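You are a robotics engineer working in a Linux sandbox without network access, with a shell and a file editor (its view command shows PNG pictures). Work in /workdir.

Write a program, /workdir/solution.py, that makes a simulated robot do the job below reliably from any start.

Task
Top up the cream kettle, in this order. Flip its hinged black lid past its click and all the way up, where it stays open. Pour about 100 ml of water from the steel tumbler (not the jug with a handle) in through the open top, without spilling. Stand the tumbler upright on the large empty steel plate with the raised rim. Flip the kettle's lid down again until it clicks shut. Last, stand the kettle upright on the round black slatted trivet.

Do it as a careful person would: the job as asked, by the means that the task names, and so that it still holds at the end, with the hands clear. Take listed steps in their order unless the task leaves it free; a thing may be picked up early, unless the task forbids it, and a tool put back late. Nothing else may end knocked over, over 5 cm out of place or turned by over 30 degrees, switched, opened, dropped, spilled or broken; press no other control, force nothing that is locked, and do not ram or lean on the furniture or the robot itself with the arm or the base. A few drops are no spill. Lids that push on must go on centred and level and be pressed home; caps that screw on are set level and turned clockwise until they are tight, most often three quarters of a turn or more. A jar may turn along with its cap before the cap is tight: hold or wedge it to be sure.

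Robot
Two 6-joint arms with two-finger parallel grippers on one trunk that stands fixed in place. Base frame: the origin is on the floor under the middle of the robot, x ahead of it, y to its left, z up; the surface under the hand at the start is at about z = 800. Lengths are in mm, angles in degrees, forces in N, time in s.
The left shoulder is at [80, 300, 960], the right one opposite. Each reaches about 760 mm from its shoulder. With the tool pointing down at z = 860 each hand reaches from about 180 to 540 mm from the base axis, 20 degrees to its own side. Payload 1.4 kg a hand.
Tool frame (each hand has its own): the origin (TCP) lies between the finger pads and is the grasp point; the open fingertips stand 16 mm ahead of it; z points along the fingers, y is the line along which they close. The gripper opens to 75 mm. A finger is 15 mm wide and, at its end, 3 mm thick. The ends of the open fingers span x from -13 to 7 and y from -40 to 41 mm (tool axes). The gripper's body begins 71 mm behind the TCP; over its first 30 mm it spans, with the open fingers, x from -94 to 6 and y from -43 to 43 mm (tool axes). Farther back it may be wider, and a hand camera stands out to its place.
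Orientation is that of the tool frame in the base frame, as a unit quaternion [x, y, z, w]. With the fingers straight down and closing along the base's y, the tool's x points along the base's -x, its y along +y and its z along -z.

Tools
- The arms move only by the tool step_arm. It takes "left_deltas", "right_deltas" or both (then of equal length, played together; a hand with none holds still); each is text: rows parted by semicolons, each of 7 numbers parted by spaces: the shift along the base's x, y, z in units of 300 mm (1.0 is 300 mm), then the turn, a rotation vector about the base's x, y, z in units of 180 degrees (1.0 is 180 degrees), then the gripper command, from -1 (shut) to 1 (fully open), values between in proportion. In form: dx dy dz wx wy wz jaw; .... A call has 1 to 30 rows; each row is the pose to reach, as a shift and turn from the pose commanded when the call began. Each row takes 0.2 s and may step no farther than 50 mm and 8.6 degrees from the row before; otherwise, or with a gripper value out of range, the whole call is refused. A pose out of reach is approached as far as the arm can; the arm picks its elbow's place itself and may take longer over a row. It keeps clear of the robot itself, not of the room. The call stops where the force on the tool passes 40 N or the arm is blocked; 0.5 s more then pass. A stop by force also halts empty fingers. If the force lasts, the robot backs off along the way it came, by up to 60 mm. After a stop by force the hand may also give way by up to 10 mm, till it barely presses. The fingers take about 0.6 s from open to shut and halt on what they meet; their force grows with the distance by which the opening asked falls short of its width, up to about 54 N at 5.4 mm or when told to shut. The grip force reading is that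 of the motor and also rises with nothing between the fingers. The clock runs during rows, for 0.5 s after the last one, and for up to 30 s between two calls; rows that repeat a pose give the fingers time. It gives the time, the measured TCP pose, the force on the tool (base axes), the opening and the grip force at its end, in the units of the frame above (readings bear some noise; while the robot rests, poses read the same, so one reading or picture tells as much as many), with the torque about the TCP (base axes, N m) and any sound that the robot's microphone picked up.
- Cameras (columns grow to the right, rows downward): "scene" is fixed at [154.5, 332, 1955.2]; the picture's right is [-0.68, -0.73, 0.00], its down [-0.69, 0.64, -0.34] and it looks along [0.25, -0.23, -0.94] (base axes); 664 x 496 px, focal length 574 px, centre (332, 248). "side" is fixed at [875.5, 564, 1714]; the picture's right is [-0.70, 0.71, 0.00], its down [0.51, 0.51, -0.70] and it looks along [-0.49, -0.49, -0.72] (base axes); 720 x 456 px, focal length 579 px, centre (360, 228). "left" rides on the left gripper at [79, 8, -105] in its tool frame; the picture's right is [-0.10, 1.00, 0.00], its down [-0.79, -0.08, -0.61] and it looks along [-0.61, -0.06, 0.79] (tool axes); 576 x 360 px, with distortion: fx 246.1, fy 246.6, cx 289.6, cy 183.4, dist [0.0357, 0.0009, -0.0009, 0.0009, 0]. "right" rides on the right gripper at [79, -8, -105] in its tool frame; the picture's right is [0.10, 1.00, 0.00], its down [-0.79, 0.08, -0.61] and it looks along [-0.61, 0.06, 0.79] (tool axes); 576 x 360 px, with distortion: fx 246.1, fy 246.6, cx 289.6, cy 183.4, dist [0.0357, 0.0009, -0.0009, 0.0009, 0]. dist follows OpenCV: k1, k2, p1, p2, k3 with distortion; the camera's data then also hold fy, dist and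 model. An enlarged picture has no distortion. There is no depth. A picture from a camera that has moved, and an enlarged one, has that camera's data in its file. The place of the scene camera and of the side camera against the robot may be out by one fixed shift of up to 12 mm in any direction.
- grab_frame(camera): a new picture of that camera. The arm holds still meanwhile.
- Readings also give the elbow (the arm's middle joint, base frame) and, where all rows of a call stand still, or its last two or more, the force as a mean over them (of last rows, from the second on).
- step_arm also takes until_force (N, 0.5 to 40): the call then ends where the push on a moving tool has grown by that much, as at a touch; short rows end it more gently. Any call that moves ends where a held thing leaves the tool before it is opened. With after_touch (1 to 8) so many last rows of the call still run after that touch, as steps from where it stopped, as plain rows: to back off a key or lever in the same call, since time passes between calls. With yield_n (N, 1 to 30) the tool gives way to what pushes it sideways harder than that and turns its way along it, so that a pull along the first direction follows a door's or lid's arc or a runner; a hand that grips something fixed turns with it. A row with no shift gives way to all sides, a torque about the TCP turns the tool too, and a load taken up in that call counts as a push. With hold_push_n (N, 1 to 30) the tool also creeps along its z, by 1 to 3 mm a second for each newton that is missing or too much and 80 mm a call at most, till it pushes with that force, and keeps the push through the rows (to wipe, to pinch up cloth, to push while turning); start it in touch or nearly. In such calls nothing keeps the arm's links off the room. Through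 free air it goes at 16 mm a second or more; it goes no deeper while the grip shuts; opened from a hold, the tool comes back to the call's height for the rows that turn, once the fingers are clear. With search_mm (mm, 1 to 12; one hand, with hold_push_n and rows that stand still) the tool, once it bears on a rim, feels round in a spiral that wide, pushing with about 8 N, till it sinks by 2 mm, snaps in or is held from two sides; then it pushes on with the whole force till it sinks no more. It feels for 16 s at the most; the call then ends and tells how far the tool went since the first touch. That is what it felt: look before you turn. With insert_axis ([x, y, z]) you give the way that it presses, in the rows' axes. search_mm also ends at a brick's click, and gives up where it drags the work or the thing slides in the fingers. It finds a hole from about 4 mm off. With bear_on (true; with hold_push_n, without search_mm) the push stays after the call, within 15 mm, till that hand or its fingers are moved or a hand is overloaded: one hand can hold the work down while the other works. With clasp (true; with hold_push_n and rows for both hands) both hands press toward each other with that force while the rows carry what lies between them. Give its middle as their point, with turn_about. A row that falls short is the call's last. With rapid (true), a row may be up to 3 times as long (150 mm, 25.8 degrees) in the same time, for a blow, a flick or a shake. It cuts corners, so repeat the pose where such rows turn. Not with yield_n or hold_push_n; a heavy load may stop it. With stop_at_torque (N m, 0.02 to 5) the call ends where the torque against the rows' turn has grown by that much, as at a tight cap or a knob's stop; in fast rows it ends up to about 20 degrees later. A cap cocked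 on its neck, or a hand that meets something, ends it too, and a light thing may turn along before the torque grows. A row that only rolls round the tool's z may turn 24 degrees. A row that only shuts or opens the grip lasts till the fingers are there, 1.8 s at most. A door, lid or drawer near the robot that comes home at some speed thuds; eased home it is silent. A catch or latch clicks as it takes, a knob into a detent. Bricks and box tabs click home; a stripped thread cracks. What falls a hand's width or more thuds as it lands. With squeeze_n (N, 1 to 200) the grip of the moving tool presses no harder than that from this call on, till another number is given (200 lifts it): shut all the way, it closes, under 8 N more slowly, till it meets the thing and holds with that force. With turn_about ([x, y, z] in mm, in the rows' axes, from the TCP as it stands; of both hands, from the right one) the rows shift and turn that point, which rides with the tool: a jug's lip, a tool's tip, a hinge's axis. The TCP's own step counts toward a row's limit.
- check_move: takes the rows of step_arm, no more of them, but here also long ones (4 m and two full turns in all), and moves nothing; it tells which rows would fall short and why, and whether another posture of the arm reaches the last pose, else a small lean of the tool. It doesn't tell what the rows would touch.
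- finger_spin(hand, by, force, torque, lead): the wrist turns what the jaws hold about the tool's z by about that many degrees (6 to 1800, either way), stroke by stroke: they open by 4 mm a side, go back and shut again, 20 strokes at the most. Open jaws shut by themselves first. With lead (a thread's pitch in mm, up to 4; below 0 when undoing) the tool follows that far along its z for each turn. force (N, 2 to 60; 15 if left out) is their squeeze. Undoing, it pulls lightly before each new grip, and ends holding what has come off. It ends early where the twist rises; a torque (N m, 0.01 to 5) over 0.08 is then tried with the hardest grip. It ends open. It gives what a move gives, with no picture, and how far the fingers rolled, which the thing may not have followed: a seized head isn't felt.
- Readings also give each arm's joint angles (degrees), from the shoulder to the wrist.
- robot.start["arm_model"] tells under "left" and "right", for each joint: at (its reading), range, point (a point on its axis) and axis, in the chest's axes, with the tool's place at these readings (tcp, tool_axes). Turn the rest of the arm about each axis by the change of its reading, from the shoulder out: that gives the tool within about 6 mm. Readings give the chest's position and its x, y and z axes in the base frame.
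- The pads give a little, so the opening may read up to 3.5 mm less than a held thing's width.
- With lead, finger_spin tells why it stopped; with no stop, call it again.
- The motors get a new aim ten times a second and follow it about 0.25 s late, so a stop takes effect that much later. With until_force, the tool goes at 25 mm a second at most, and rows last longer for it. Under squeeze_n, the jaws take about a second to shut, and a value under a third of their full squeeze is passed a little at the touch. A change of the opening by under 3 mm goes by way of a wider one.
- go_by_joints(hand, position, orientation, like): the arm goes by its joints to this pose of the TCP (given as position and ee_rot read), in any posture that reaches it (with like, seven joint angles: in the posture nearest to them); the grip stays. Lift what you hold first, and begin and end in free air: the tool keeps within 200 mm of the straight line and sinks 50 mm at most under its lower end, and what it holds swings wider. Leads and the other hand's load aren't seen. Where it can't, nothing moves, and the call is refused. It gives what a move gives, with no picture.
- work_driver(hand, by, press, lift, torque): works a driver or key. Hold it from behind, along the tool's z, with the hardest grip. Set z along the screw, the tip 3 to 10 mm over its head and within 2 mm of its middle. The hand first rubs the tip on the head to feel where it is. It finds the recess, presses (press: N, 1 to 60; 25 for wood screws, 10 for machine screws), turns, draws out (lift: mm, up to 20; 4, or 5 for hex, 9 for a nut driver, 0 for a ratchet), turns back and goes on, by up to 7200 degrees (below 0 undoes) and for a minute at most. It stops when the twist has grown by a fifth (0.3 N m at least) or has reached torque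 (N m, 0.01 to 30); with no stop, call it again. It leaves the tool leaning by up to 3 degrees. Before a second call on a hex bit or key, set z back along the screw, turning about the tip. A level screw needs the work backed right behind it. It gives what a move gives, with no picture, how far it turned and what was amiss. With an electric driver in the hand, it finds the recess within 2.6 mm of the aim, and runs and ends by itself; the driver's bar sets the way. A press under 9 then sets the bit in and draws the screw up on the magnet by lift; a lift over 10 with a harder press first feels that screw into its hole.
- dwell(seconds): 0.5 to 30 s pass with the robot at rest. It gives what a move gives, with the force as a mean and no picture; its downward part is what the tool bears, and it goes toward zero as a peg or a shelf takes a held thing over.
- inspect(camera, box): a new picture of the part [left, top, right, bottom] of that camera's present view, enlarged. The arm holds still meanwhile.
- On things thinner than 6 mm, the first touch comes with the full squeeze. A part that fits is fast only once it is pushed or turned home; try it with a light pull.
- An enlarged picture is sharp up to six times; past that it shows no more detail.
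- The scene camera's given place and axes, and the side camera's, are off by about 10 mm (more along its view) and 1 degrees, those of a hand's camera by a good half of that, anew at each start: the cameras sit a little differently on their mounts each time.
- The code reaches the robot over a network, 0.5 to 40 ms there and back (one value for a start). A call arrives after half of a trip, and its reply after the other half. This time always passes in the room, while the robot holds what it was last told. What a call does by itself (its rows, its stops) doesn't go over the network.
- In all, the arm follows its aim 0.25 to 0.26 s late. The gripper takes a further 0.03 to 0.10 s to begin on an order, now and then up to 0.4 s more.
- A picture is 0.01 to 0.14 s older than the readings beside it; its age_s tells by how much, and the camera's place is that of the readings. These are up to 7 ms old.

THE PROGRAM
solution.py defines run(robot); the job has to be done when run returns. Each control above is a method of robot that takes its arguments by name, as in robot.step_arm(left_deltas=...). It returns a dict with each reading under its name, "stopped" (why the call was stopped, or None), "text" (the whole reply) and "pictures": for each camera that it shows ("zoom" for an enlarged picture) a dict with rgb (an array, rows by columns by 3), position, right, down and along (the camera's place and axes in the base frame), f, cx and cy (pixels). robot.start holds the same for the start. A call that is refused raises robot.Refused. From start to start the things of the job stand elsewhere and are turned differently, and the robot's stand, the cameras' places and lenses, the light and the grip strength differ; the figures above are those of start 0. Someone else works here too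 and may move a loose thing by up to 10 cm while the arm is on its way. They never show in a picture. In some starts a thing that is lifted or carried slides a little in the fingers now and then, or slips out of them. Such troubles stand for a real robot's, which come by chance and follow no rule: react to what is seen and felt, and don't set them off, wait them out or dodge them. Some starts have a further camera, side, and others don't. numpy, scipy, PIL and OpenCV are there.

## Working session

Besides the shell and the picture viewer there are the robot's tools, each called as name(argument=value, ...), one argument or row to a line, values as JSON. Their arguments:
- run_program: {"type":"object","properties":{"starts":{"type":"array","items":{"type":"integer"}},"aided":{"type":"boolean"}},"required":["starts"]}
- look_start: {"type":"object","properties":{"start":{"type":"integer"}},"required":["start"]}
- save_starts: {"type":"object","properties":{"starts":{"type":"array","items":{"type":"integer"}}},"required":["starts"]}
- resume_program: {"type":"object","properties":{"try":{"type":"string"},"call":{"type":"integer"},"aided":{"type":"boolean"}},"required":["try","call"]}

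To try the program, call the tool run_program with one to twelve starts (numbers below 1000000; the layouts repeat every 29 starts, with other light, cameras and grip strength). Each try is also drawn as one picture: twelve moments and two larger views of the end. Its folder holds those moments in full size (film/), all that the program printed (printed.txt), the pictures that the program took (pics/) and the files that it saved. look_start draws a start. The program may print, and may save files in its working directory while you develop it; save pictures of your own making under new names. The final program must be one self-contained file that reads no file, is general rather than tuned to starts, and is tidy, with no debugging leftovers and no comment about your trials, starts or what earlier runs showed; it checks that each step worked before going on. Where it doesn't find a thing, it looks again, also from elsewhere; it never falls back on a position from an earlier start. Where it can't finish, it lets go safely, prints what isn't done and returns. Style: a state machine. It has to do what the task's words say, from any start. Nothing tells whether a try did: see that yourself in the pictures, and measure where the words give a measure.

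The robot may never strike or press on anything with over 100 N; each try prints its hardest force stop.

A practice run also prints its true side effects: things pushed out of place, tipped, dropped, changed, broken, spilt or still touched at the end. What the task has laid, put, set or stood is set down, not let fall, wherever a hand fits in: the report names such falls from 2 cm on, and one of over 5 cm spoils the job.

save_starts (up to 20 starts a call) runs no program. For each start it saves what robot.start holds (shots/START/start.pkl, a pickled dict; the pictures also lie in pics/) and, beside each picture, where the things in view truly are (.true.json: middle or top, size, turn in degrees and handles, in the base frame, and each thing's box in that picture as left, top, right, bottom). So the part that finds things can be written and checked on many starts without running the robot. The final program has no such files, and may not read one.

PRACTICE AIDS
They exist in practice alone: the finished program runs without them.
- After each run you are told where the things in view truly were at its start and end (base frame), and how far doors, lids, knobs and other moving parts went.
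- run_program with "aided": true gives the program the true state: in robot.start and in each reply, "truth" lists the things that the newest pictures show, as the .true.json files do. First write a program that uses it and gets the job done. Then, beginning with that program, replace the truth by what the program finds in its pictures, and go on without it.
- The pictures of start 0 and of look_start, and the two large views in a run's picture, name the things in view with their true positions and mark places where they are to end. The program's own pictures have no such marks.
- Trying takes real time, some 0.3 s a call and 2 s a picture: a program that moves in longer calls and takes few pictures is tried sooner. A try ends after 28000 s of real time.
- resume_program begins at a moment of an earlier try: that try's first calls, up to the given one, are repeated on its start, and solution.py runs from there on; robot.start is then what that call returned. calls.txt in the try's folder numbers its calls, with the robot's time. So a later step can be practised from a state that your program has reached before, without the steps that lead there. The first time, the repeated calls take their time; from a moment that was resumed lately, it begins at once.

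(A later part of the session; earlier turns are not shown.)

View /tmp/a.png

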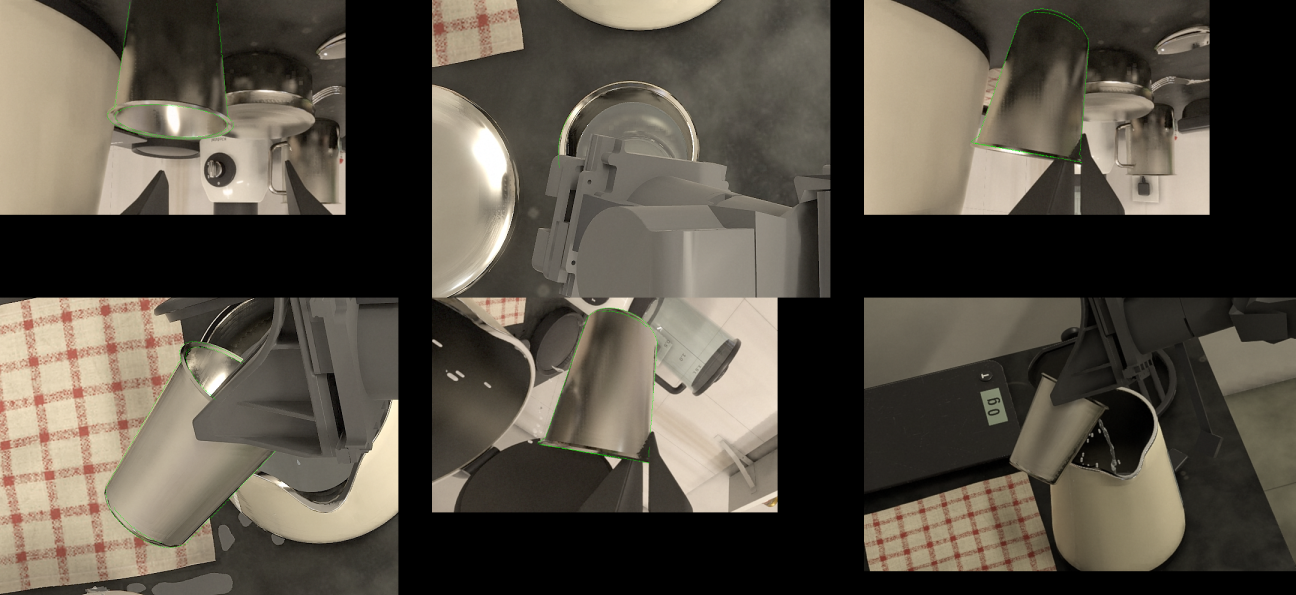

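```bash
cd /workdir && ls && wc -l src/* dev/* && cat src/a_head.py src/b_mesh.py src/c_shapes.py
```

```text
dev
pics
runs
shots
solution.py
src
start0
   115 src/a_head.py
    90 src/b_mesh.py
    84 src/c_shapes.py
   203 src/d_vision.py
   202 src/e_arm.py
    97 src/f_room.py
   201 src/g_plans.py
    39 src/h_search.py
   178 src/i_eyes.py
    24 src/j_water.py
   184 src/k_job.py
     8 dev/build.sh
     9 dev/common.py
    12 dev/cover.py
     8 dev/ed.py
     2 dev/exp.sh
     4 dev/fingers.pkl
   248 dev/hand_err.pkl
    20 dev/hand_err.py
    95 dev/kin.py
    57 dev/lib.py
    46 dev/prelude.py
    64 dev/shape.pkl
    44 dev/shape_all.py
    24 dev/shape_f.py
    27 dev/shape_k.py
    49 dev/shape_k2.py
    30 dev/shape_stand.py
    13 dev/sheet.py
     7 dev/show.py
    11 dev/t_search.py
     8 dev/view.py
    22 dev/vis0.py
  2225 total
"""Top up the kettle: open its lid, pour from the tumbler, put the tumbler on the plate,
shut the lid and stand the kettle on the trivet.

Things are found by fitting the outlines of their shapes to edges in the pictures. Moves are
planned on the arm's joints against those shapes. Lengths are in mm, angles in degrees.
"""
import copy
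import heapq
from dataclasses import dataclass, replace
from functools import lru_cache
from itertools import count, product

import cv2
import numpy as np
from scipy import ndimage
from scipy.optimize import least_squares
from scipy.spatial import cKDTree
from scipy.spatial.transform import Rotation

X, Y, Z = np.eye(3)
COUNTER = 800.0


class Trouble(Exception):
    """A step did not work out."""


class OutOfReach(Trouble):
    """No arm has room for a step as things stand."""


# ---------------------------------------------------------------- geometry

def rot(vector):
    return Rotation.from_rotvec(np.asarray(vector, float), degrees=True).as_matrix()


def turn_of(matrix):
    return Rotation.from_matrix(matrix).as_rotvec(degrees=True)


def heading(angle):
    return np.array([np.cos(np.radians(angle)), np.sin(np.radians(angle)), 0.0])


def bearing(vector):
    return np.degrees(np.arctan2(vector[1], vector[0]))


def wrap(angle):
    return (angle + 180.0) % 360.0 - 180.0


def length(vector):
    return np.linalg.norm(vector, axis=-1)


def unit(vector):
    return vector / np.maximum(length(vector), 1e-9)[..., None]


class Pose:
    """A rigid placement; calling it carries points from its own frame to the outer one."""

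    def __init__(self, p=(0.0, 0.0, 0.0), R=np.eye(3)):
        self.p, self.R = np.array(p, float), R

    def __call__(self, points):
        return np.asarray(points, float) @ self.R.T + self.p

    def __matmul__(self, other):
        return Pose(self(other.p), self.R @ other.R)

    def inverse(self):
        return Pose(-self.p @ self.R, self.R.T)

    def shifted(self, shift):
        return Pose(self.p + shift, self.R)

    def turned(self, turn, about=None):
        about = self.p if about is None else about
        R = rot(turn)
        return Pose(about + R @ (self.p - about), R @ self.R)

    def nudged(self, change):
        return self.shifted(change[:3]).turned(change[3:6])

    def toward(self, other, share):
        return Pose(self.p + share * (other.p - self.p),
                    rot(share * turn_of(other.R @ self.R.T)) @ self.R)

    @property
    def yaw(self):
        return bearing(self.R[:, 0])

    @property
    def tilt(self):
        return np.degrees(np.arccos(np.clip(self.R[2, 2], -1.0, 1.0)))


def standing(x, y, yaw=0.0, z=COUNTER):
    return Pose((x, y, z), rot(yaw * Z))


def slid(pose, change):
    """A standing pose after a shift along x and y and a turn about z."""
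    return pose.shifted((change[0], change[1], 0.0)).turned(change[2] * Z)


def grid(half, step):
    """Level shifts that fill a square."""
    ticks = np.arange(-half, half + step / 2, step)
    return np.array([(x, y, 0.0) for x in ticks for y in ticks])


# ---------------------------------------------------------------- meshes

@dataclass
class Mesh:
    """Quads, and for each edge its two ends, its two quads and whether it always shows."""
    points: np.ndarray
    quads: np.ndarray
    ends: np.ndarray
    sides: np.ndarray
    marked: np.ndarray

    def __add__(self, other):
        n, f = len(self.points), len(self.quads)
        return Mesh(np.vstack([self.points, other.points]), np.vstack([self.quads, other.quads + n]),
                    np.vstack([self.ends, other.ends + n]), np.vstack([self.sides, other.sides + f]),
                    np.concatenate([self.marked, other.marked]))

    def placed(self, pose):
        return replace(self, points=pose(self.points))


def joined(meshes):
    meshes = list(meshes)
    return sum(meshes[1:], meshes[0]) if meshes else None


def skin(rings, marks=(), ribs=False):
    """The surface through closed rings of points; marked rings (and ribs) are visible creases."""
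    n, m = rings.shape[:2]
    point = np.arange(n * m).reshape(n, m)
    beside = np.roll(point, -1, 1)
    quad = point[:-1]
    padded = np.vstack([quad[:1], quad, quad[-1:]])

    def table(*columns):
        return np.stack(columns, -1).reshape(-1, len(columns))

    return Mesh(rings.reshape(-1, 3).astype(float), table(point[:-1], beside[:-1], beside[1:], point[1:]),
                np.vstack([table(point, beside), table(point[:-1], point[1:])]),
                np.vstack([table(padded[:-1], padded[1:]), table(quad, np.roll(quad, 1, 1))]),
                np.concatenate([np.repeat(np.isin(np.arange(n), marks), m), np.full(quad.size, ribs)]))


def circles(profile, count=48):
    """Level rings from (radius, height) pairs."""
    r, z = np.array(profile, float).T[:, :, None]
    a = np.arange(count) * 2 * np.pi / count
    return np.stack([r * np.cos(a), r * np.sin(a), z + 0 * a], -1)


def tube(path, radius):
    """Rings round a path of (x, z) pairs in the plane y = 0."""
    path = np.insert(np.array(path, float), 1, 0.0, 1)
    across = np.cross(unit(np.gradient(path, axis=0)), Y)
    a = np.arange(16)[:, None] * np.pi / 8
    return path[:, None] + radius * (np.cos(a) * across[:, None] + np.sin(a) * Y)


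def rounded(path):
    """A path with its corners cut smooth."""
    path = np.array(path, float)
    for _ in range(2):
        cuts = np.stack([0.75 * path[:-1] + 0.25 * path[1:], 0.25 * path[:-1] + 0.75 * path[1:]], 1)
        path = np.vstack([path[:1], cuts.reshape(-1, 2)[1:-1], path[-1:]])
    return path


def prism(outline, low, high):
    """An upright block on a convex outline of (x, y) pairs."""
    outline = np.array(outline, float)
    middle = 0 * outline + outline.mean(0)
    levels = ((middle, low), (outline, low), (outline, high), (middle, high))
    return skin(np.array([np.insert(xy, 2, z, 1) for xy, z in levels]), (1, 2))


def box(low, high):
    return prism([(low[0], low[1]), (high[0], low[1]), (high[0], high[1]), (low[0], high[1])], low[2], high[2])


def cloud(mesh, spacing):
    """Points spread over a mesh, about so far apart."""
    patches = []
    for a, b, c, d in mesh.points[mesh.quads]:
        u = np.linspace(0, 1, int(2 * max(length(b - a), length(c - d)) / spacing) + 2)[:, None]
        v = np.linspace(0, 1, int(2 * max(length(d - a), length(c - b)) / spacing) + 2)[:, None, None]
        patches.append(((1 - v) * (a + u * (b - a)) + v * (d + u * (c - d))).reshape(-1, 3))
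    points = np.vstack(patches)
    return points[np.unique(np.round(points / spacing), axis=0, return_index=True)[1]]


# ---------------------------------------------------------------- shapes

# The kettle's frame stands on its axis, with x toward the handle and the hinge.
HINGE = np.array([58.5, 0.0, 199.0])
KNOB = np.array([-15.5, 0.0, 222.5])
HANDLE_X = 122.0
MOUTH = 196.0
LID_OPEN = 82.0
TUMBLER_HEIGHT = 96.0
LIP_RADIUS = 38.0
PLATE_FLOOR = 5.0
TRIVET_TOP = 18.0


def kettle_radius(z):
    return np.interp(z, (16.4, 35, 110, 193), (78.6, 77.6, 69.2, 59.2))


def kettle_body(spout):
    wall = [(kettle_radius(z), z) for z in (16.4, 35, 110, 150, 165, 178, 187, 193, MOUTH)]
    rings = circles([(70, 0)] + wall + [(55.7, MOUTH), (57.2, 184), (0, 149)], 72)
    aside = 180 - np.abs(np.degrees(np.arctan2(rings[..., 1], rings[..., 0])))
    bulge = spout * np.exp(-(aside / 18) ** 2) * np.clip((rings[..., 2] - 149) / 47, 0, 1) ** 2
    rings[..., :2] += unit(rings[..., :2]) * bulge[..., None]
    return skin(rings, (1, 8))


def kettle_window():
    corners = np.array([(x, 0.5 - kettle_radius(z), z) for x, z in ((-14.3, 45), (14.3, 45), (14.3, 146), (-14.3, 146))])
    return skin(np.array([corners, 0 * corners + corners.mean(0)]), (0,))


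def kettle_lid():
    dome = circles([(0, 192), (52, 192), (52, 197), (59, 197), (58, 201), (40, 205.5), (20, 209), (0, 209.5)])
    dome[..., 0] = np.maximum(dome[..., 0], -43.0)
    knob = circles([(5, 205), (5, 218.2), (9.7, 218.7), (11.7, 221.2), (11.7, 223.5), (8.7, 226.5), (0, 227.5)], 24)
    return skin(dome) + skin(knob + KNOB[0] * X)


def trivet_slat(y):
    half = np.sqrt(81 ** 2 - y ** 2)
    return box((-half, y - 4, 13.3), (half, y + 4, 17.3))


def stand_shape():
    a, b = 224.4, 92.3
    return (box((-78.9, -432.8, 795.9), (163.3, 432.8, 858.1))
            + skin(circles([(43.6, 858.1), (43.6, 862.6), (25.5, 862.6), (25.5, 1500)], 24) - 46 * X, (1,))
            + prism([(a, -b), (a, b), (b, a), (-b, a), (-a, b), (-a, -b), (-b, -a), (b, -a)], 0, 45)
            + skin(circles([(84.1, 130), (84.1, 795.9)], 32)))


def finger_shape():
    sections = [(16, -3.9, 5.6, 0.2, 2.7), (12, -8.4, 6.2, 0.1, 3.4), (0, -18.6, 5.9, 0.2, 5.5),
                (-15, -32.5, 6.6, 1.2, 8.5), (-30, -46.2, 6.3, 2.1, 15.3), (-50, -72, 6.1, 3, 23.8),
                (-66, -94, 5, 4, 24.8)]
    rings = np.array([[(x0, y0, z), (x0, y1, z), (x1, y1, z), (x1, y0, z)] for z, x0, x1, y0, y1 in sections])
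    return np.concatenate([0 * rings[:1] + rings[0].mean(0), rings])


def fingers(gap):
    rings = finger_shape() + gap / 2 * Y
    return skin(rings) + skin(rings[:, ::-1] * (1, -1, 1))


def lid_pose(angle):
    return Pose().turned(angle * Y, HINGE)


HANDLE = skin(tube(rounded([(57, 177), (101, 182), (121, 165), (122.6, 113), (126, 60), (105, 42), (72, 37)]), 11.5))
SWITCH = box((97.4, -12, 19), (125.7, 12, 26)).placed(Pose(R=rot(-60.2 * Z)))
LID = kettle_lid()
PALM = box((-95, -75, -100), (7, 75, -56))
STAND = stand_shape()
TRIVET_RING = skin(circles([(80.9, 11.3), (90, 11.3), (90, 16.3), (80.9, 16.3), (80.9, 11.3)], 64))
SHAPES = {
    "kettle": kettle_body(21.3) + kettle_window() + HANDLE + SWITCH,
    "tumbler": skin(circles([(0, 0), (24, 0), (27, 4), (35.5, 91), (39, 95.3), (37.5, TUMBLER_HEIGHT),
                             (35.1, 95), (26, 4), (0, 3)]), (6,)),
    "plate": skin(circles([(96, 0), (105.3, 18), (108.3, 21.6), (104.3, 21), (93.7, 4), (0, 4)], 64), (4,)),
    "trivet": TRIVET_RING + joined(trivet_slat(20.3 * k) for k in range(-3, 4)),
}
```

```bash
cd /workdir && cat src/d_vision.py src/e_arm.py
```

```text
# ---------------------------------------------------------------- outlines in pictures

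class View:
    """A picture, the pose of its camera, and balls (x, y, z, radius) that may hide things in it."""

    def __init__(self, picture, balls=()):
        axes = np.array([picture["right"], picture["down"], picture["along"]], float).T
        self.pose = Pose(picture["position"], Rotation.from_matrix(axes).as_matrix())
        self.f = np.array([picture["f"], picture.get("fy", picture["f"])], float)
        self.centre = np.array([picture["cx"], picture["cy"]], float) - 0.5
        self.balls = np.reshape(balls, (-1, 4))
        self.rgb = np.ascontiguousarray(picture["rgb"], np.uint8)
        if "dist" in picture:
            lens = np.array([[self.f[0], 0, self.centre[0]], [0, self.f[1], self.centre[1]], [0, 0, 1]])
            self.rgb = cv2.undistort(self.rgb, lens, np.array(picture["dist"], float))
        self.size = np.array(self.rgb.shape[1::-1])
        self.tone = cv2.GaussianBlur(np.sqrt(self.rgb.astype(np.float32) + 4), (0, 0), 0.8)
        self.slope = np.dstack([cv2.Sobel(self.tone, -1, 1, 0, scale=0.125),
                                cv2.Sobel(self.tone, -1, 0, 1, scale=0.125)])
        self.grain = 0.06 + 2.5 * float(np.median(np.abs(self.slope[::4, ::4])))

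    def from_pose(self, pose):
        other = copy.copy(self)
        other.pose = pose
        return other

    def unhidden(self):
        other = copy.copy(self)
        other.balls = self.balls[:0]
        return other

    def depth(self, points):
        return (points - self.pose.p) @ self.pose.R[:, 2]

    def scale(self, point):
        """Pixels to the millimetre at a point."""
        return self.f[0] / np.maximum(self.depth(point), 30.0)

    def project(self, points):
        local = (points - self.pose.p) @ self.pose.R
        return local[..., :2] / np.maximum(local[..., 2:], 5.0) * self.f + self.centre

    def shows(self, points, border=4):
        uv = self.project(points)
        return np.all((uv > border) & (uv < self.size - 1 - border), -1) & (self.depth(points) > 20)

    def edge_field(self, blur):
        """Edge strength times cos and sin of twice the edge's direction: clutter averages to zero."""
        gx, gy = self.slope[..., :3], self.slope[..., 3:]
        power = (gx * gx + gy * gy).mean(2, keepdims=True)
        field = np.dstack([(gx * gx - gy * gy).mean(2), (2 * gx * gy).mean(2)]) / (power + self.grain ** 2)
        return cv2.GaussianBlur(field, (0, 0), blur)


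def sample(image, uv):
    """Values of an image at a two-dimensional array of pixel places; zero outside it."""
    return cv2.remap(image, np.clip(uv, -99, 9999).astype(np.float32), None, cv2.INTER_LINEAR)


def behind_balls(points, eye, balls):
    """Which points a ball hides from the eye."""
    rays, far = unit(points - eye), length(points - eye)
    centres = balls[:, :3] - eye
    along = rays @ centres.T
    crossed = length(centres) ** 2 - along ** 2 < balls[:, 3] ** 2
    return np.any(crossed & (along > balls[:, 3]) & (along < far[:, None] + balls[:, 3]), 1)


def cross2(a, b):
    return a[..., 0] * b[..., 1] - a[..., 1] * b[..., 0]


class Outline:
    """Evenly spread points on the visible silhouettes and creases of a mesh."""

    def __init__(self, view, mesh, count=400, cover=None, border=4):
        whole = mesh if cover is None else mesh + cover
        uv, depth = view.project(whole.points), view.depth(whole.points)
        corner = uv[whole.quads]
        front = cross2(corner[:, 2] - corner[:, 0], corner[:, 3] - corner[:, 1]) < 0
        ends = mesh.ends[mesh.marked | (front[mesh.sides[:, 0]] != front[mesh.sides[:, 1]])]
        ends = ends[depth[ends].min(1) > 20]
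        spans = length(np.diff(np.clip(uv[ends], -view.size, 2 * view.size), axis=1)[:, 0])
        total = np.concatenate([[0.0], np.cumsum(spans)])
        places = (np.arange(count if total[-1] > 0 else 0) + 0.5) * total[-1] / count
        edge = np.searchsorted(total, places) - 1
        self.ends, self.share = ends[edge], ((places - total[edge]) / spans[edge])[:, None]
        points = self.on(mesh)
        keep = view.shows(points, border) & ~behind_balls(points, view.pose.p, view.balls)
        keep[keep] = ~self._covered(view, points[keep], whole.quads, uv, depth)
        self.ends, self.share = self.ends[keep], self.share[keep]
        self.points = points[keep]
        self.uv = view.project(self.points)
        self.tangent = unit(uv[self.ends[:, 1]] - uv[self.ends[:, 0]])
        self.normal = self.tangent[:, ::-1] * (1, -1)

    def __len__(self):
        return len(self.ends)

    def on(self, mesh):
        """The same points on another placement of the mesh."""
        return (1 - self.share) * mesh.points[self.ends[:, 0]] + self.share * mesh.points[self.ends[:, 1]]

    @staticmethod
    def _covered(view, points, quads, uv, depth):
        faces = np.vstack([quads[:, :3], quads[:, (0, 2, 3)]])
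        faces = faces[depth[faces].min(1) > 5]
        low, high, at = uv[faces].min(1), uv[faces].max(1), view.project(points)
        i, j = np.nonzero((at[:, :1] >= low[:, 0]) & (at[:, :1] <= high[:, 0])
                          & (at[:, 1:] >= low[:, 1]) & (at[:, 1:] <= high[:, 1]))
        spokes = uv[faces[j]] - at[i, None]
        areas = cross2(np.roll(spokes, -1, 1), np.roll(spokes, -2, 1))
        inside = np.all(areas > 0, 1) | np.all(areas < 0, 1)
        i, j, areas = i[inside], j[inside], areas[inside]
        surface = areas.sum(1) / (areas / depth[faces[j]]).sum(1)
        return np.isin(np.arange(len(points)), i[surface < view.depth(points)[i] - 1.5])

    def agreement(self, field, uv):
        """Mean edge support for each set of pixel places of these points."""
        nx, ny = self.normal.T
        wanted = np.stack([nx * nx - ny * ny, 2 * nx * ny], -1).astype(np.float32)
        return np.einsum("cpk,pk->c", sample(field, uv), wanted) / len(self)

    def match(self, view, reach):
        """For each point the offset in pixels to the likeliest edge across it, and its strength."""
        steps = np.arange(-int(2 * reach) - 2, int(2 * reach) + 3)
        line = self.uv[:, None] + steps[:, None] * self.normal[:, None]
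        slope = np.mean([sample(view.slope, line + k * self.tangent[:, None]) for k in (-1.5, 0, 1.5)], 0)
        slope = slope.reshape(len(self), len(steps), 2, 3)
        across = np.sqrt((np.einsum("psdc,pd->psc", slope, self.normal) ** 2).mean(2))
        along = np.sqrt((np.einsum("psdc,pd->psc", slope, self.tangent) ** 2).mean(2))
        before, here, after = across[:, :-2], across[:, 1:-1], across[:, 2:]
        clean = np.maximum(here - 1.5 * along[:, 1:-1], 0) * ((here >= before) & (here > after))
        strength = clean ** 2 / (clean ** 2 + view.grain ** 2)
        merit = strength * clean ** 0.3 * np.exp(-0.5 * (steps[1:-1] / reach) ** 2)
        best = np.arange(len(self)), merit.argmax(1)
        nudge = 0.5 * (after - before)[best] / np.maximum((2 * here - before - after)[best], 1e-6)
        return steps[1:-1][best[1]] + np.clip(nudge, -0.5, 0.5), strength[best]


def fit(scene, start, spread, reaches, prior=None, count=400):
    """Fit parameters so that outlines lie on edges.

    scene(parameters) lists (view, mesh, cover) triples; prior and spread tell what is known
    beforehand; reaches are the search widths of the rounds, in mm. Gives the parameters and for
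    each triple the share of its outline that lies on an edge.
    """
    x, spread = np.array(start, float), np.array(spread, float)
    prior = x.copy() if prior is None else np.array(prior, float)
    for reach in reaches:
        terms = scene(x)
        nudged = [scene(x + 0.01 * step) for step in np.eye(len(x))]
        rows, misses, trust, widths, owner = [], [], [], [], []
        for k, (view, mesh, cover) in enumerate(terms):
            line = Outline(view, mesh, count, cover)
            if len(line) < 8:
                continue
            width = max(reach * float(np.median(view.scale(line.points))), 1.2)
            miss, strength = line.match(view, width)
            moved = np.array([n[k][0].project(line.on(n[k][1])) - line.uv for n in nudged])
            rows.append((moved * line.normal).sum(2).T / 0.01)
            misses.append(miss)
            trust.append(strength)
            widths.append(np.full(len(line), width))
            owner.append(np.full(len(line), k))
        if not rows:
            return x, np.zeros(len(terms))
        rows, misses, trust, widths, owner = map(np.concatenate, (rows, misses, trust, widths, owner))
        step = np.zeros(len(x))
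        for slack in (1.0, 0.7, 0.5, 0.4, 0.3, 0.3):
            weight = trust / (1 + ((misses - rows @ step) / (slack * widths)) ** 2) / widths ** 2
            step = np.linalg.solve((rows.T * weight) @ rows + np.diag(spread ** -2.0),
                                   rows.T @ (weight * misses) + (prior - x) / spread ** 2)
        x = x + step
    hits = trust * (np.abs(misses - rows @ step) < widths)
    return x, np.array([hits[owner == k].sum() / max((owner == k).sum(), 1) for k in range(len(terms))])


def best_shift(terms, half):
    """The shift of some meshes, up to so many mm each way, that best lays them on the edges."""
    step = half / 10
    shifts = np.array(list(product(np.arange(-10, 11) * step, repeat=3)))
    scores = -0.02 * length(shifts) / half
    for view, mesh, cover in terms:
        line = Outline(view, mesh, 300, cover)
        if len(line) > 20:
            field = view.edge_field(max(0.5 * step * float(np.median(view.scale(line.points))), 1.0))
            scores += line.agreement(field, view.project(line.points + shifts[:, None]))
    return shifts[scores.argmax()]


def aim_error(view, mesh, cover, pixels):
    """The turn of a camera that best slides an outline onto the edges in its picture."""
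    line = Outline(view, mesh, 500, cover)
    if len(line) < 20:
        return np.zeros(3)
    shifts = grid(pixels, pixels / 24)[:, :2]
    best = shifts[line.agreement(view.edge_field(max(pixels / 24, 1.0)), line.uv + shifts[:, None]).argmax()]
    seen, expected = (unit(view.pose.R @ np.append((line.uv.mean(0) + shift - view.centre) / view.f, 1))
                      for shift in (best, 0))
    return np.degrees(np.cross(seen, expected))


# ---------------------------------------------------------------- arms

JOINT_RANGE = np.array([(-140, 140), (-88, 118), (25, 175), (-88, 88), (-88, 88), (-118, 118)], float)
STIFFNESS = np.radians([80e3, 80e3, 80e3, 10e3, 10e3, 10e3])    # N mm to the degree
FRICTION = np.array([0.12, 0.25, 0.35, 0.32, 0.17, 0.17])       # degrees by which a joint trails
LOAD_FRICTION = 0.06
FINGER_CLOUD = cloud(skin(finger_shape()), 9)


def tool(azimuth, pitch, roll=0.0):
    """Axes of a hand that points along an azimuth and so far below level."""
    return rot(azimuth * Z) @ rot((90 + pitch) * Y) @ rot(roll * Z)


def backed(pose, distance):
    return pose.shifted(-distance * pose.R[:, 2])


def span(a, b):
    """Length of a move, with a turn counted as the way that a point 300 mm out goes."""
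    return max(length(b.p - a.p), 5.3 * length(turn_of(b.R @ a.R.T)))


def steps_between(a, b, longest):
    count = int(span(a, b) / longest) + 1
    return [a.toward(b, (k + 1) / count) for k in range(count)]


def string_of_balls(a, b, radius, count):
    return np.insert(np.linspace(a, b, count), 3, radius, 1)


@dataclass
class Load:
    """What a hand holds: its pose and its centre of mass in the tool frame, and the gap it leaves."""
    name: str
    pose: Pose
    centre: np.ndarray
    gap: float
    weight: float = 0.0


class Arm:
    """One arm. Its poses are true ones: readings corrected by joint offsets and a small shift."""

    def __init__(self, robot, name):
        self.robot, self.name = robot, name
        self.side = 1.0 if name == "left" else -1.0
        self.base = np.array([60.0, 300.0 * self.side, 960.0])
        self.park = Pose((245.0, 300.0 * self.side, 1080.0), tool(0, 40))
        self.error = np.zeros(9)
        self.lean = np.zeros(6)
        self.load = None
        self.mount = self.offsets = None
        self.jaw = 75.0
        self.read(robot.start)
        self.aim = self.command = self.first_reading = self.reading

    def holding(self, load):
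        """This arm as it would be with a load, for planning."""
        other = copy.copy(self)
        other.load, other.gap = load, load.gap
        return other

    def read(self, reply):
        self.reading = Pose(reply[self.name + "_position"],
                            Rotation.from_quat(reply[self.name + "_ee_rot"]).as_matrix())
        self.q = self.solve(self.reading)
        self.gap = reply[self.name + "_finger_gap"]

    def solve(self, pose):
        wrist = pose.p - 166.3 * pose.R[:, 2] - 44 * pose.R[:, 0] - self.base
        swing = np.arctan2(wrist[1], wrist[0])
        c, s = np.cos(swing), np.sin(swing)
        R = np.array([[c, s, 0], [-s, c, 0], [0, 0, 1]]) @ pose.R
        pitch = np.arctan2(-R[2, 2], R[0, 2]) + np.pi / 2
        out, up = np.hypot(wrist[0], wrist[1]) - 20 - 74 * np.sin(pitch), wrist[2] - 74 * np.cos(pitch)
        bend = np.arccos(np.clip((out ** 2 + up ** 2 - 264 ** 2 - 252.2 ** 2) / (2 * 264 * 252.2), -1, 1))
        shoulder = np.arctan2(out, up) - np.arctan2(252.2 * np.sin(bend), 264 + 252.2 * np.cos(bend))
        elbow = bend + np.radians(13.76)
        return np.degrees([swing, shoulder, elbow, pitch - shoulder - elbow,
                           -np.arcsin(np.clip(R[1, 2], -1, 1)), np.arctan2(R[1, 0], R[1, 1])])

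    def chain(self, q):
        """Places and axes of the joints, and the pose of the tool."""
        out, across = heading(q[0]), heading(q[0] + 90)
        pitches = np.radians([q[1], q[1] + q[2] - 13.76, q[1] + q[2] + q[3]])[:, None]
        links = np.sin(pitches) * out + np.cos(pitches) * Z
        places = np.cumsum([self.base, 20 * out, 264 * links[0], 252.2 * links[1], 74 * links[2], 0 * Z], 0)
        wrist = np.array([np.cross(across, links[2]), across, links[2]]).T
        R = wrist @ rot(q[4] * X) @ rot(q[5] * Z)
        axes = np.array([Z, across, across, across, wrist[:, 0], R[:, 2]])
        return places, axes, Pose(places[5] + 166.3 * R[:, 2] + 44 * R[:, 0], R)

    def true_pose(self, q, error):
        return self.chain(q + error[:6])[2].shifted(error[6:])

    @property
    def pose(self):
        return self.true_pose(self.q, self.error)

    def joints(self, pose):
        return self.solve(pose.shifted(-self.error[6:])) - self.error[:6]

    def sag(self, q, weight):
        """How far the joints give under the load."""
        if not weight:
            return np.zeros(6)
        places, axes, hand = self.chain(q)
        return weight * np.cross(axes, hand(self.load.centre) - places)[:, 2] / STIFFNESS

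    def margin(self, pose):
        """Degrees left to the nearest joint limit."""
        q = self.joints(pose)
        ends = np.array([q, q + self.sag(q, self.load.weight if self.load else 0)])
        return min((ends - JOINT_RANGE[:, 0]).min(), (JOINT_RANGE[:, 1] - ends).min())

    def balls(self, pose):
        """Balls that wrap the arm, the gripper's body and the camera, without the fingers."""
        places, axes, _ = self.chain(self.solve(pose))
        return np.vstack([
            string_of_balls(places[1], places[2], 45, 7), string_of_balls(places[2], places[3], 40, 8),
            string_of_balls(places[3], places[4], 40, 3),
            string_of_balls(places[4], places[4] - 60 * axes[4], 42, 3),
            string_of_balls(places[4], pose((-44, 0, -105)), 40, 3),
            string_of_balls(pose((-72, -35, -80)), pose((-16, -35, -80)), 26, 3),
            string_of_balls(pose((-72, 35, -80)), pose((-16, 35, -80)), 26, 3),
            string_of_balls(pose((5, 0, -125)), pose((65, 8 * self.side, -112)), 12, 5),
            [[*pose((84, 8 * self.side, -112)), 22]]])

    def order_for(self, q, weight):
        """The pose to command so that the soft joints come to rest at q."""
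        sag = self.sag(q, weight)
        return self.chain(q + sag + self.lean * (FRICTION + LOAD_FRICTION * np.abs(sag)))[2]

    def follow(self, poses, speed=140.0, weight=None, touching=False, **options):
        """Go smoothly through poses; the weight borne changes evenly to the one given.

        In free air a move begins from where the hand is, so that errors do not add up. In touch
        it begins from the last aim, so that forces do not add up. Gives the last reply.
        """
        borne = self.load.weight if self.load else 0.0
        weight = borne if weight is None else weight
        if not touching:
            self.aim, self.command = self.pose, self.order_for(self.q, borne)
        poses = [self.aim, *poses]
        marks = np.cumsum([0.0] + [span(a, b) + 1e-6 for a, b in zip(poses, poses[1:])])
        count = int(max(marks[-1] / (0.2 * speed), abs(weight - borne))) + 2
        q, orders = self.joints(self.aim), [self.command]
        for time in np.arange(1, count + 1) / count:
            place = np.interp(marks[-1] * time ** 2 * (3 - 2 * time), marks, range(len(poses)))
            leg = min(int(place), len(poses) - 2)
            before, q = q, self.joints(poses[leg].toward(poses[leg + 1], place - leg))
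            self.lean = np.clip(self.lean + (q - before) / 0.15, -1, 1)
            orders += steps_between(orders[-1], self.order_for(q, borne + time * (weight - borne)), 44)
        self.aim = poses[-1]
        if self.load:
            self.load.weight = weight
        return self.send(orders[1:] + orders[-1:], **options)

    def send(self, orders, **options):
        heard = ""
        for first in range(0, len(orders), 30):
            part = orders[first:first + 30]
            rows = [(*(pose.p - self.command.p) / 300, *turn_of(pose.R @ self.command.R.T) / 180,
                     self.jaw / 37.5 - 1) for pose in part]
            text = ";".join(" ".join(f"{value:.6f}" for value in row) for row in rows)
            reply = self.robot.step_arm(**{self.name + "_deltas": text}, **options)
            self.read(reply)
            self.command = part[-1]
            heard += reply["text"]
            note_move(self, reply)  #D
            if reply["stopped"]:
                self.aim, self.command = self.pose, self.reading
                raise Trouble(f"the {self.name} arm was stopped: {reply['stopped']}")
        return heard

    def settle(self, pose, within=2.0, tries=3):
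        """Correct the hand's pose in free air till it is near enough."""
        for _ in range(tries):
            if length(self.pose.p - pose.p) < within and span(self.pose, pose) < 2.5 * within:
                return
            self.follow([pose], speed=50)

    def creep(self, start, goal, speed=50.0):
        """Go along a line in legs, each of which makes up for the error of the one before."""
        for share in (0.4, 0.75, 1.0):
            self.follow([start.toward(goal, share)], speed)

    def weigh(self):
        """Take the load's weight from how far the joints have given."""
        sag = self.sag(self.q, 1.0)
        sag = sag + self.lean * LOAD_FRICTION * np.abs(sag)
        given = self.solve(self.command) - self.q - self.lean * FRICTION
        self.load.weight = max(given @ sag / (sag @ sag), 0.0)
        note("weigh", self.load.weight)  #D

    def set_jaw(self, gap, squeeze=200):
        self.jaw = gap
        self.send([self.command] * 3, squeeze_n=squeeze)
```

```bash
cd /workdir && cat src/f_room.py src/g_plans.py
```

```text
# ---------------------------------------------------------------- what is where

TREES = {name: cKDTree(cloud(shape, 5)) for name, shape in {**SHAPES, "lid": LID}.items()}
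CARRIED = {"tumbler": cloud(SHAPES["tumbler"], 14), "kettle": cloud(SHAPES["kettle"], 24)}
BASES = {"tumbler": ("plate", PLATE_FLOOR, 75.0), "kettle": ("trivet", TRIVET_TOP, 75.0)}


class Room:
    """The known places of the things, and the free space that they leave to the arms."""

    def __init__(self, arms):
        self.arms = arms
        self.poses = {}
        self.lid = 0.0

    def with_kettle(self, pose):
        other = copy.copy(self)
        other.poses = {**self.poses, "kettle": pose}
        return other

    def shape(self, name, lid=None):
        if name != "kettle":
            return SHAPES[name]
        return SHAPES[name] + LID.placed(lid_pose(self.lid if lid is None else lid))

    def placed(self, name):
        for arm in self.arms:
            if arm.load and arm.load.name == name:
                return self.shape(name).placed(arm.pose @ arm.load.pose)
        return self.shape(name).placed(self.poses[name])

    def resting(self, name, pose):
        """A thing's pose, set upright on what lies under it."""
        base, height, reach = BASES.get(name, (None, 0.0, 0.0))
        on_base = base in self.poses and length((pose.p - self.poses[base].p)[:2]) < reach
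        return standing(pose.p[0], pose.p[1], pose.yaw, COUNTER + height * on_base)

    def distance(self, name, balls, lid=None):
        pose = self.poses["kettle"] @ lid_pose(self.lid if lid is None else lid) if name == "lid" else self.poses[name]
        return (TREES[name].query(pose.inverse()(balls[:, :3]), distance_upper_bound=95)[0] - balls[:, 3]).min()

    def clearance(self, arm, pose, touch=(), gap=None, lid=None):
        """Free space round an arm and its load; fingers and load may meet what touch names."""
        gap = arm.gap if gap is None else gap
        tips = [(FINGER_CLOUD + gap / 2 * Y) * (1, side, 1) for side in (1, -1)]
        if arm.load:
            tips.append(arm.load.pose(CARRIED[arm.load.name]))
        body = arm.balls(pose)
        whole = np.vstack([body, np.insert(pose(np.vstack(tips)), 3, 0.0, 1)])
        names = [name for name in self.poses if not (arm.load and arm.load.name == name)]
        names += ["lid"] * ("kettle" in names)
        gaps = [self.distance(name, body if name in touch else whole, lid) for name in names
                if not (name == "tumbler" and name in touch)]
        if "counter" not in touch:
            gaps.append((whole[:, 2] - whole[:, 3]).min() - COUNTER)
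        for other in self.arms:
            if other.name != arm.name:
                balls = other.balls(other.pose)
                balls = np.vstack([balls, [*other.pose((-30, 0, -30)), 65]])
                gaps.append((length(whole[:, None, :3] - balls[:, :3]) - whole[:, 3:] - balls[:, 3]).min() - 15)
        return min(min(gaps), 50.0)

    def route(self, arm, goal, start=None):
        """Waypoints to a goal that keep clear of things and keep a load upright."""
        start = start or arm.pose
        ends = [(pose, self.clearance(arm, pose) - 3, min(arm.margin(pose) - 1, 3)) for pose in (start, goal)]
        floor = min(start.p[2], goal.p[2])

        def passable(a, b, wanted):
            poses = steps_between(a, b, 25)
            return (all(arm.margin(pose) > min(end[2] for end in ends) for pose in poses)
                    and all(self.clearance(arm, pose) > min(wanted, *(room + 0.15 * length(pose.p - end.p)
                                                                      for end, room, _ in ends))
                            for pose in poses[::3] + poses))

        detours = []
        for share, rise, pull, swing in product((0.5, 0.15, 0.85, 0.0, 1.0), (0, 50, 110, 180, 260),
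                                                (0, 70, 150, -70), (0, 35, -35)):
            via = start.toward(goal, share)
            via = via.shifted(rise * Z - pull * heading(bearing(via.p - arm.base))).turned(swing * Z)
            detours.append([via, goal])
        if not arm.load:
            joints = np.linspace(arm.solve(start), arm.solve(goal), 7)[1:-1]
            for rise in (0, 60, 130):
                detours.append([arm.chain(q)[2].shifted(rise * Z) for q in joints] + [goal])
            for back, rise in product((0, 60), (0, 60, 150)):
                detours.append([backed(start, back).shifted(rise * Z), arm.park,
                                backed(goal, back).shifted(rise * Z), goal])
        detours = [way for way in detours if min(pose.p[2] for pose in way) >= floor - 1]
        detours.sort(key=lambda way: sum(span(a, b) + length(b.p - a.p) for a, b in zip([start] + way, way)))
        for wanted in (35, 20):
            for way in detours:
                if all(passable(a, b, wanted) for a, b in zip([start] + way, way)):
                    return way
        raise Trouble(f"the {arm.name} arm has no free way")


# ---------------------------------------------------------------- choosing grips

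STANDOFF = 65.0
KNOB_GAP = 56.0
HANDLE_GAP = 56.0
RIM_GAP = 36.0
LIFT = 45.0
KETTLE_WEIGHT = 10.0
TUMBLER_WEIGHT = 2.2
REGRIP_COST = 50.0


def shortage(value, ample):
    return 100.0 * max(1 - value / ample, 0.0) ** 2


def best_plan(room, options, what):
    """The option with the most room to spare.

    An option is (cost, arm, checks, result); a check is a pose, the clearance that is ample there,
    and the arguments for Room.clearance.
    """
    ranked = []
    for cost, arm, checks, result in options:
        if all(arm.margin(pose) > 3 for pose, _, _ in checks):
            ranked.append((cost + shortage(min(arm.margin(pose) for pose, _, _ in checks), 25), arm, checks, result))
    ranked.sort(key=lambda option: option[0])
    least, best = np.inf, None
    for cost, arm, checks, result in ranked:
        worst = 0.0
        for pose, ample, arguments in checks:
            if cost + worst >= least:
                break
            lack = shortage(room.clearance(arm, pose, **arguments), ample)
            worst = max(worst, lack if lack < 60 else np.inf)
        if cost + worst < least:
            least, best = cost + worst, result
            kept = arm, checks  #D
    if best is None:
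        raise OutOfReach(f"no way was found to {what}")
    note("plan", what, kept[0].name, round(least), "margin", round(min(kept[0].margin(p) for p, _, _ in kept[1])), "clear", [round(room.clearance(kept[0], p, **a)) for p, _, a in kept[1]], "az/pitch", [(round(bearing(p.R[:, 2])), round(p.tilt - 90)) for p, _, _ in (kept[1][0], kept[1][-1])])  #D
    return least, best


def drawn_back(pose):
    """A hand's pose after it has drawn back, nearly level, from a thing that stands."""
    return pose.shifted(-STANDOFF * heading(bearing(pose.R[:, 2])) + 10 * Z)


def azimuths(arm, point, step=10):
    """Directions from which an arm may come at a point, each with how far it is from straight."""
    return [(bearing(point - arm.base) + aside, abs(aside)) for aside in range(-80, 81, step)]


def knob_grip(kettle, azimuth, pitches, angle):
    """The hand on the knob at a lid angle. The knob swivels between the pads as the pitch changes."""
    pitch = np.interp(angle, (0, LID_OPEN), pitches)
    return kettle @ lid_pose(angle) @ backed(Pose(KNOB + Z, tool(azimuth, pitch)), 9)


def plan_lid(room, first, last):
    """An arm, and the azimuth and pitches of knob_grip, to swing the lid between two angles."""
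    kettle = room.poses["kettle"]

    def options():
        for arm in room.arms:
            for (azimuth, aside), shut, raised in product(azimuths(arm, kettle.p), (25, 38, 52),
                                                          (20, 32, 45, 60, 80, 100, 120)):
                grip = azimuth - kettle.yaw, (shut, raised)
                way = [(knob_grip(kettle, *grip, angle), angle) for angle in np.linspace(first, last, 4)]
                ends = [(backed(pose, STANDOFF), angle) for pose, angle in (way[0], way[-1])]
                checks = [(pose, 18, dict(touch=["lid"], gap=KNOB_GAP, lid=angle)) for pose, angle in way + ends]
                yield 0.05 * aside + 0.2 * abs(shut - 38) + 0.3 * max(38 - raised, 0), arm, checks, (arm, *grip)

    return best_plan(room, options(), "swing the lid")


def tumbler_grip(azimuth):
    """A hand that pinches the tumbler's wall on its left, one finger inside; in the tumbler's frame.

    The rim is wider than the jaws open, so the tumbler cannot be held firmly round its body.
    """
    return Pose(R=rot(azimuth * Z)) @ Pose((0.0, 35.0, 86.0), rot(-4 * X) @ tool(0, 42))


def above_rim(pose):
    return pose.shifted(48 * Z - 20 * heading(bearing(pose.R[:, 2])))


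def tumbler_load(weight, gap=5.0):
    held = tumbler_grip(0).inverse()
    return Load("tumbler", held, held(38 * Z), gap, weight)


def plan_tumbler(room, arm, foot):
    """The azimuth from which an arm takes the tumbler from a place, or sets it down there."""
    def options():
        for azimuth, aside in azimuths(arm, foot, 8):
            grip = tumbler_grip(azimuth).shifted(foot)
            checks = [(pose, 30, dict(touch=["tumbler", "plate", "counter"], gap=RIM_GAP))
                      for pose in (grip, above_rim(grip), grip.shifted(120 * Z))]
            yield 0.1 * aside + 0.3 * max(abs(azimuth) - 40, 0), arm, checks, azimuth

    return best_plan(room, options(), "reach the tumbler's place")


def pouring(kettle, load, azimuth, direction, rise, tilt):
    """The hand that tilts the tumbler toward a direction, with its lip over the kettle's mouth."""
    height = MOUTH + rise + np.interp(tilt, (0, 25, 45, 70, 90), (96, 85, 40, 14, 5))
    lip = kettle.p + height * Z - 15 * heading(direction)
    upright = Pose(lip - TUMBLER_HEIGHT * Z - LIP_RADIUS * heading(direction), rot(azimuth * Z))
    return upright.turned(tilt * heading(direction + 90), lip) @ load.pose.inverse()


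def plan_pour(room, arm):
    """Azimuth, direction and rise for pouring."""
    kettle = room.poses["kettle"]

    def options():
        for (azimuth, aside), way, rise in product(azimuths(arm, kettle.p), (-75, -60, -45, 45, 60, 75),
                                                   (25, 45, 70, 100)):
            plan = azimuth, azimuth + way, rise
            checks = [(pouring(kettle, arm.load, *plan, tilt), 22, {}) for tilt in (30, 45, 60, 78)]
            yield 0.05 * aside + 0.2 * abs(abs(way) - 65) + 0.4 * (rise - 25), arm, checks, plan

    return best_plan(room, options(), "pour")


def handle_grip(azimuth, pitch):
    """A hand on the upright bar of the handle, in the kettle's frame."""
    return Pose(HANDLE_X * X + 122 * Z + 8 * heading(azimuth), tool(azimuth, pitch))


def kettle_load(grip, weight, gap=23.0):
    return Load("kettle", grip.inverse(), grip.inverse()((5, 0, 80)), gap, weight)


def handle_costs(room, spot):
    """For each grip that can take the kettle up from a spot or set it down there, how tight it is."""
    trial, costs = room.with_kettle(spot), {}
    for arm, azimuth, pitch in product(room.arms, range(75, 286, 15), (12, 25)):
        grip = handle_grip(azimuth, pitch)
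        laden = arm.holding(kettle_load(grip, KETTLE_WEIGHT))
        on, near, up = spot @ grip, drawn_back(spot @ grip), spot.shifted(LIFT * Z) @ grip
        if arm.margin(on) > 3 and (margin := min(arm.margin(near), laden.margin(on), laden.margin(up))) > 3:
            free = min(*(trial.clearance(arm, pose, ["kettle"], HANDLE_GAP) for pose in (on, near)),
                       trial.clearance(laden, on, ["counter"] + ["trivet"] * int(spot.p[2] > COUNTER), 23))
            if free > 8:
                costs[arm, azimuth, pitch] = shortage(margin, 20) + shortage(free, 20) + max(abs(azimuth - 180) - 80, 0)
    return costs


def plan_carry(room, goals, stops):
    """The next carry (arm, grip, spot) on the cheapest way to one of the (spot, cost) goals.

    Where one grip will not do, the kettle is set down at some of the stops and taken anew.
    """
    spots = [room.poses["kettle"]] + [spot for spot, _ in goals] + stops
    grips = lru_cache(None)(lambda k: handle_costs(room, spots[k]))
    queue, done, order = [(0.0, 0, 0, None)], set(), count(1)
    while queue:
        cost, _, here, first = heapq.heappop(queue)
        if 1 <= here <= len(goals):
            note("plan carry", first[0].name, round(cost), round(bearing(first[1].R[:, 2])), round(first[1].tilt - 90), first[2].p, round(first[2].yaw), "goal", spots[here].p, round(spots[here].yaw))  #D
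            return first
        if here in done:
            continue
        done.add(here)
        for there in range(1, len(spots)):
            if there > len(goals) and queue and queue[0][0] < cost + REGRIP_COST and queue[0][2] <= len(goals):
                break
            turn = abs(wrap(spots[there].yaw - spots[here].yaw))
            shared = {key: value + grips(there)[key] for key, value in grips(here).items()
                      if turn <= 150 and key in grips(there)}
            if shared:
                arm, azimuth, pitch = key = min(shared, key=shared.get)
                price = shared[key] + 0.05 * turn + (goals[there - 1][1] if there <= len(goals) else REGRIP_COST)
                heapq.heappush(queue, (cost + price, next(order), there,
                                       first or (arm, handle_grip(azimuth, pitch), spots[there])))
    raise OutOfReach("no way was found to carry the kettle")


def kettle_stops(room):
    """Poses of the kettle at its own place, and at places nearer to the robot between the other things."""
    x, y, _ = room.poses["kettle"].p
    front = min(x, room.poses["plate"].p[0], room.poses["trivet"].p[0])
    nearer = max(x - 90, front)
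    places = {(round(x), round(y))} | {(round(nearer), round(y + aside)) for aside in (0, -60, 60)}
    return [standing(*place, yaw) for place in sorted(places) for yaw in range(0, 360, 20)]


def work_cost(room, spot, pourer):
    """How tight it is to work the lid and to pour, with the kettle at a spot."""
    trial = room.with_kettle(spot)
    trial.lid = LID_OPEN
    try:
        return plan_lid(trial, 0, LID_OPEN)[0] + plan_pour(trial, pourer.holding(tumbler_load(TUMBLER_WEIGHT)))[0]
    except OutOfReach:
        return np.inf
```

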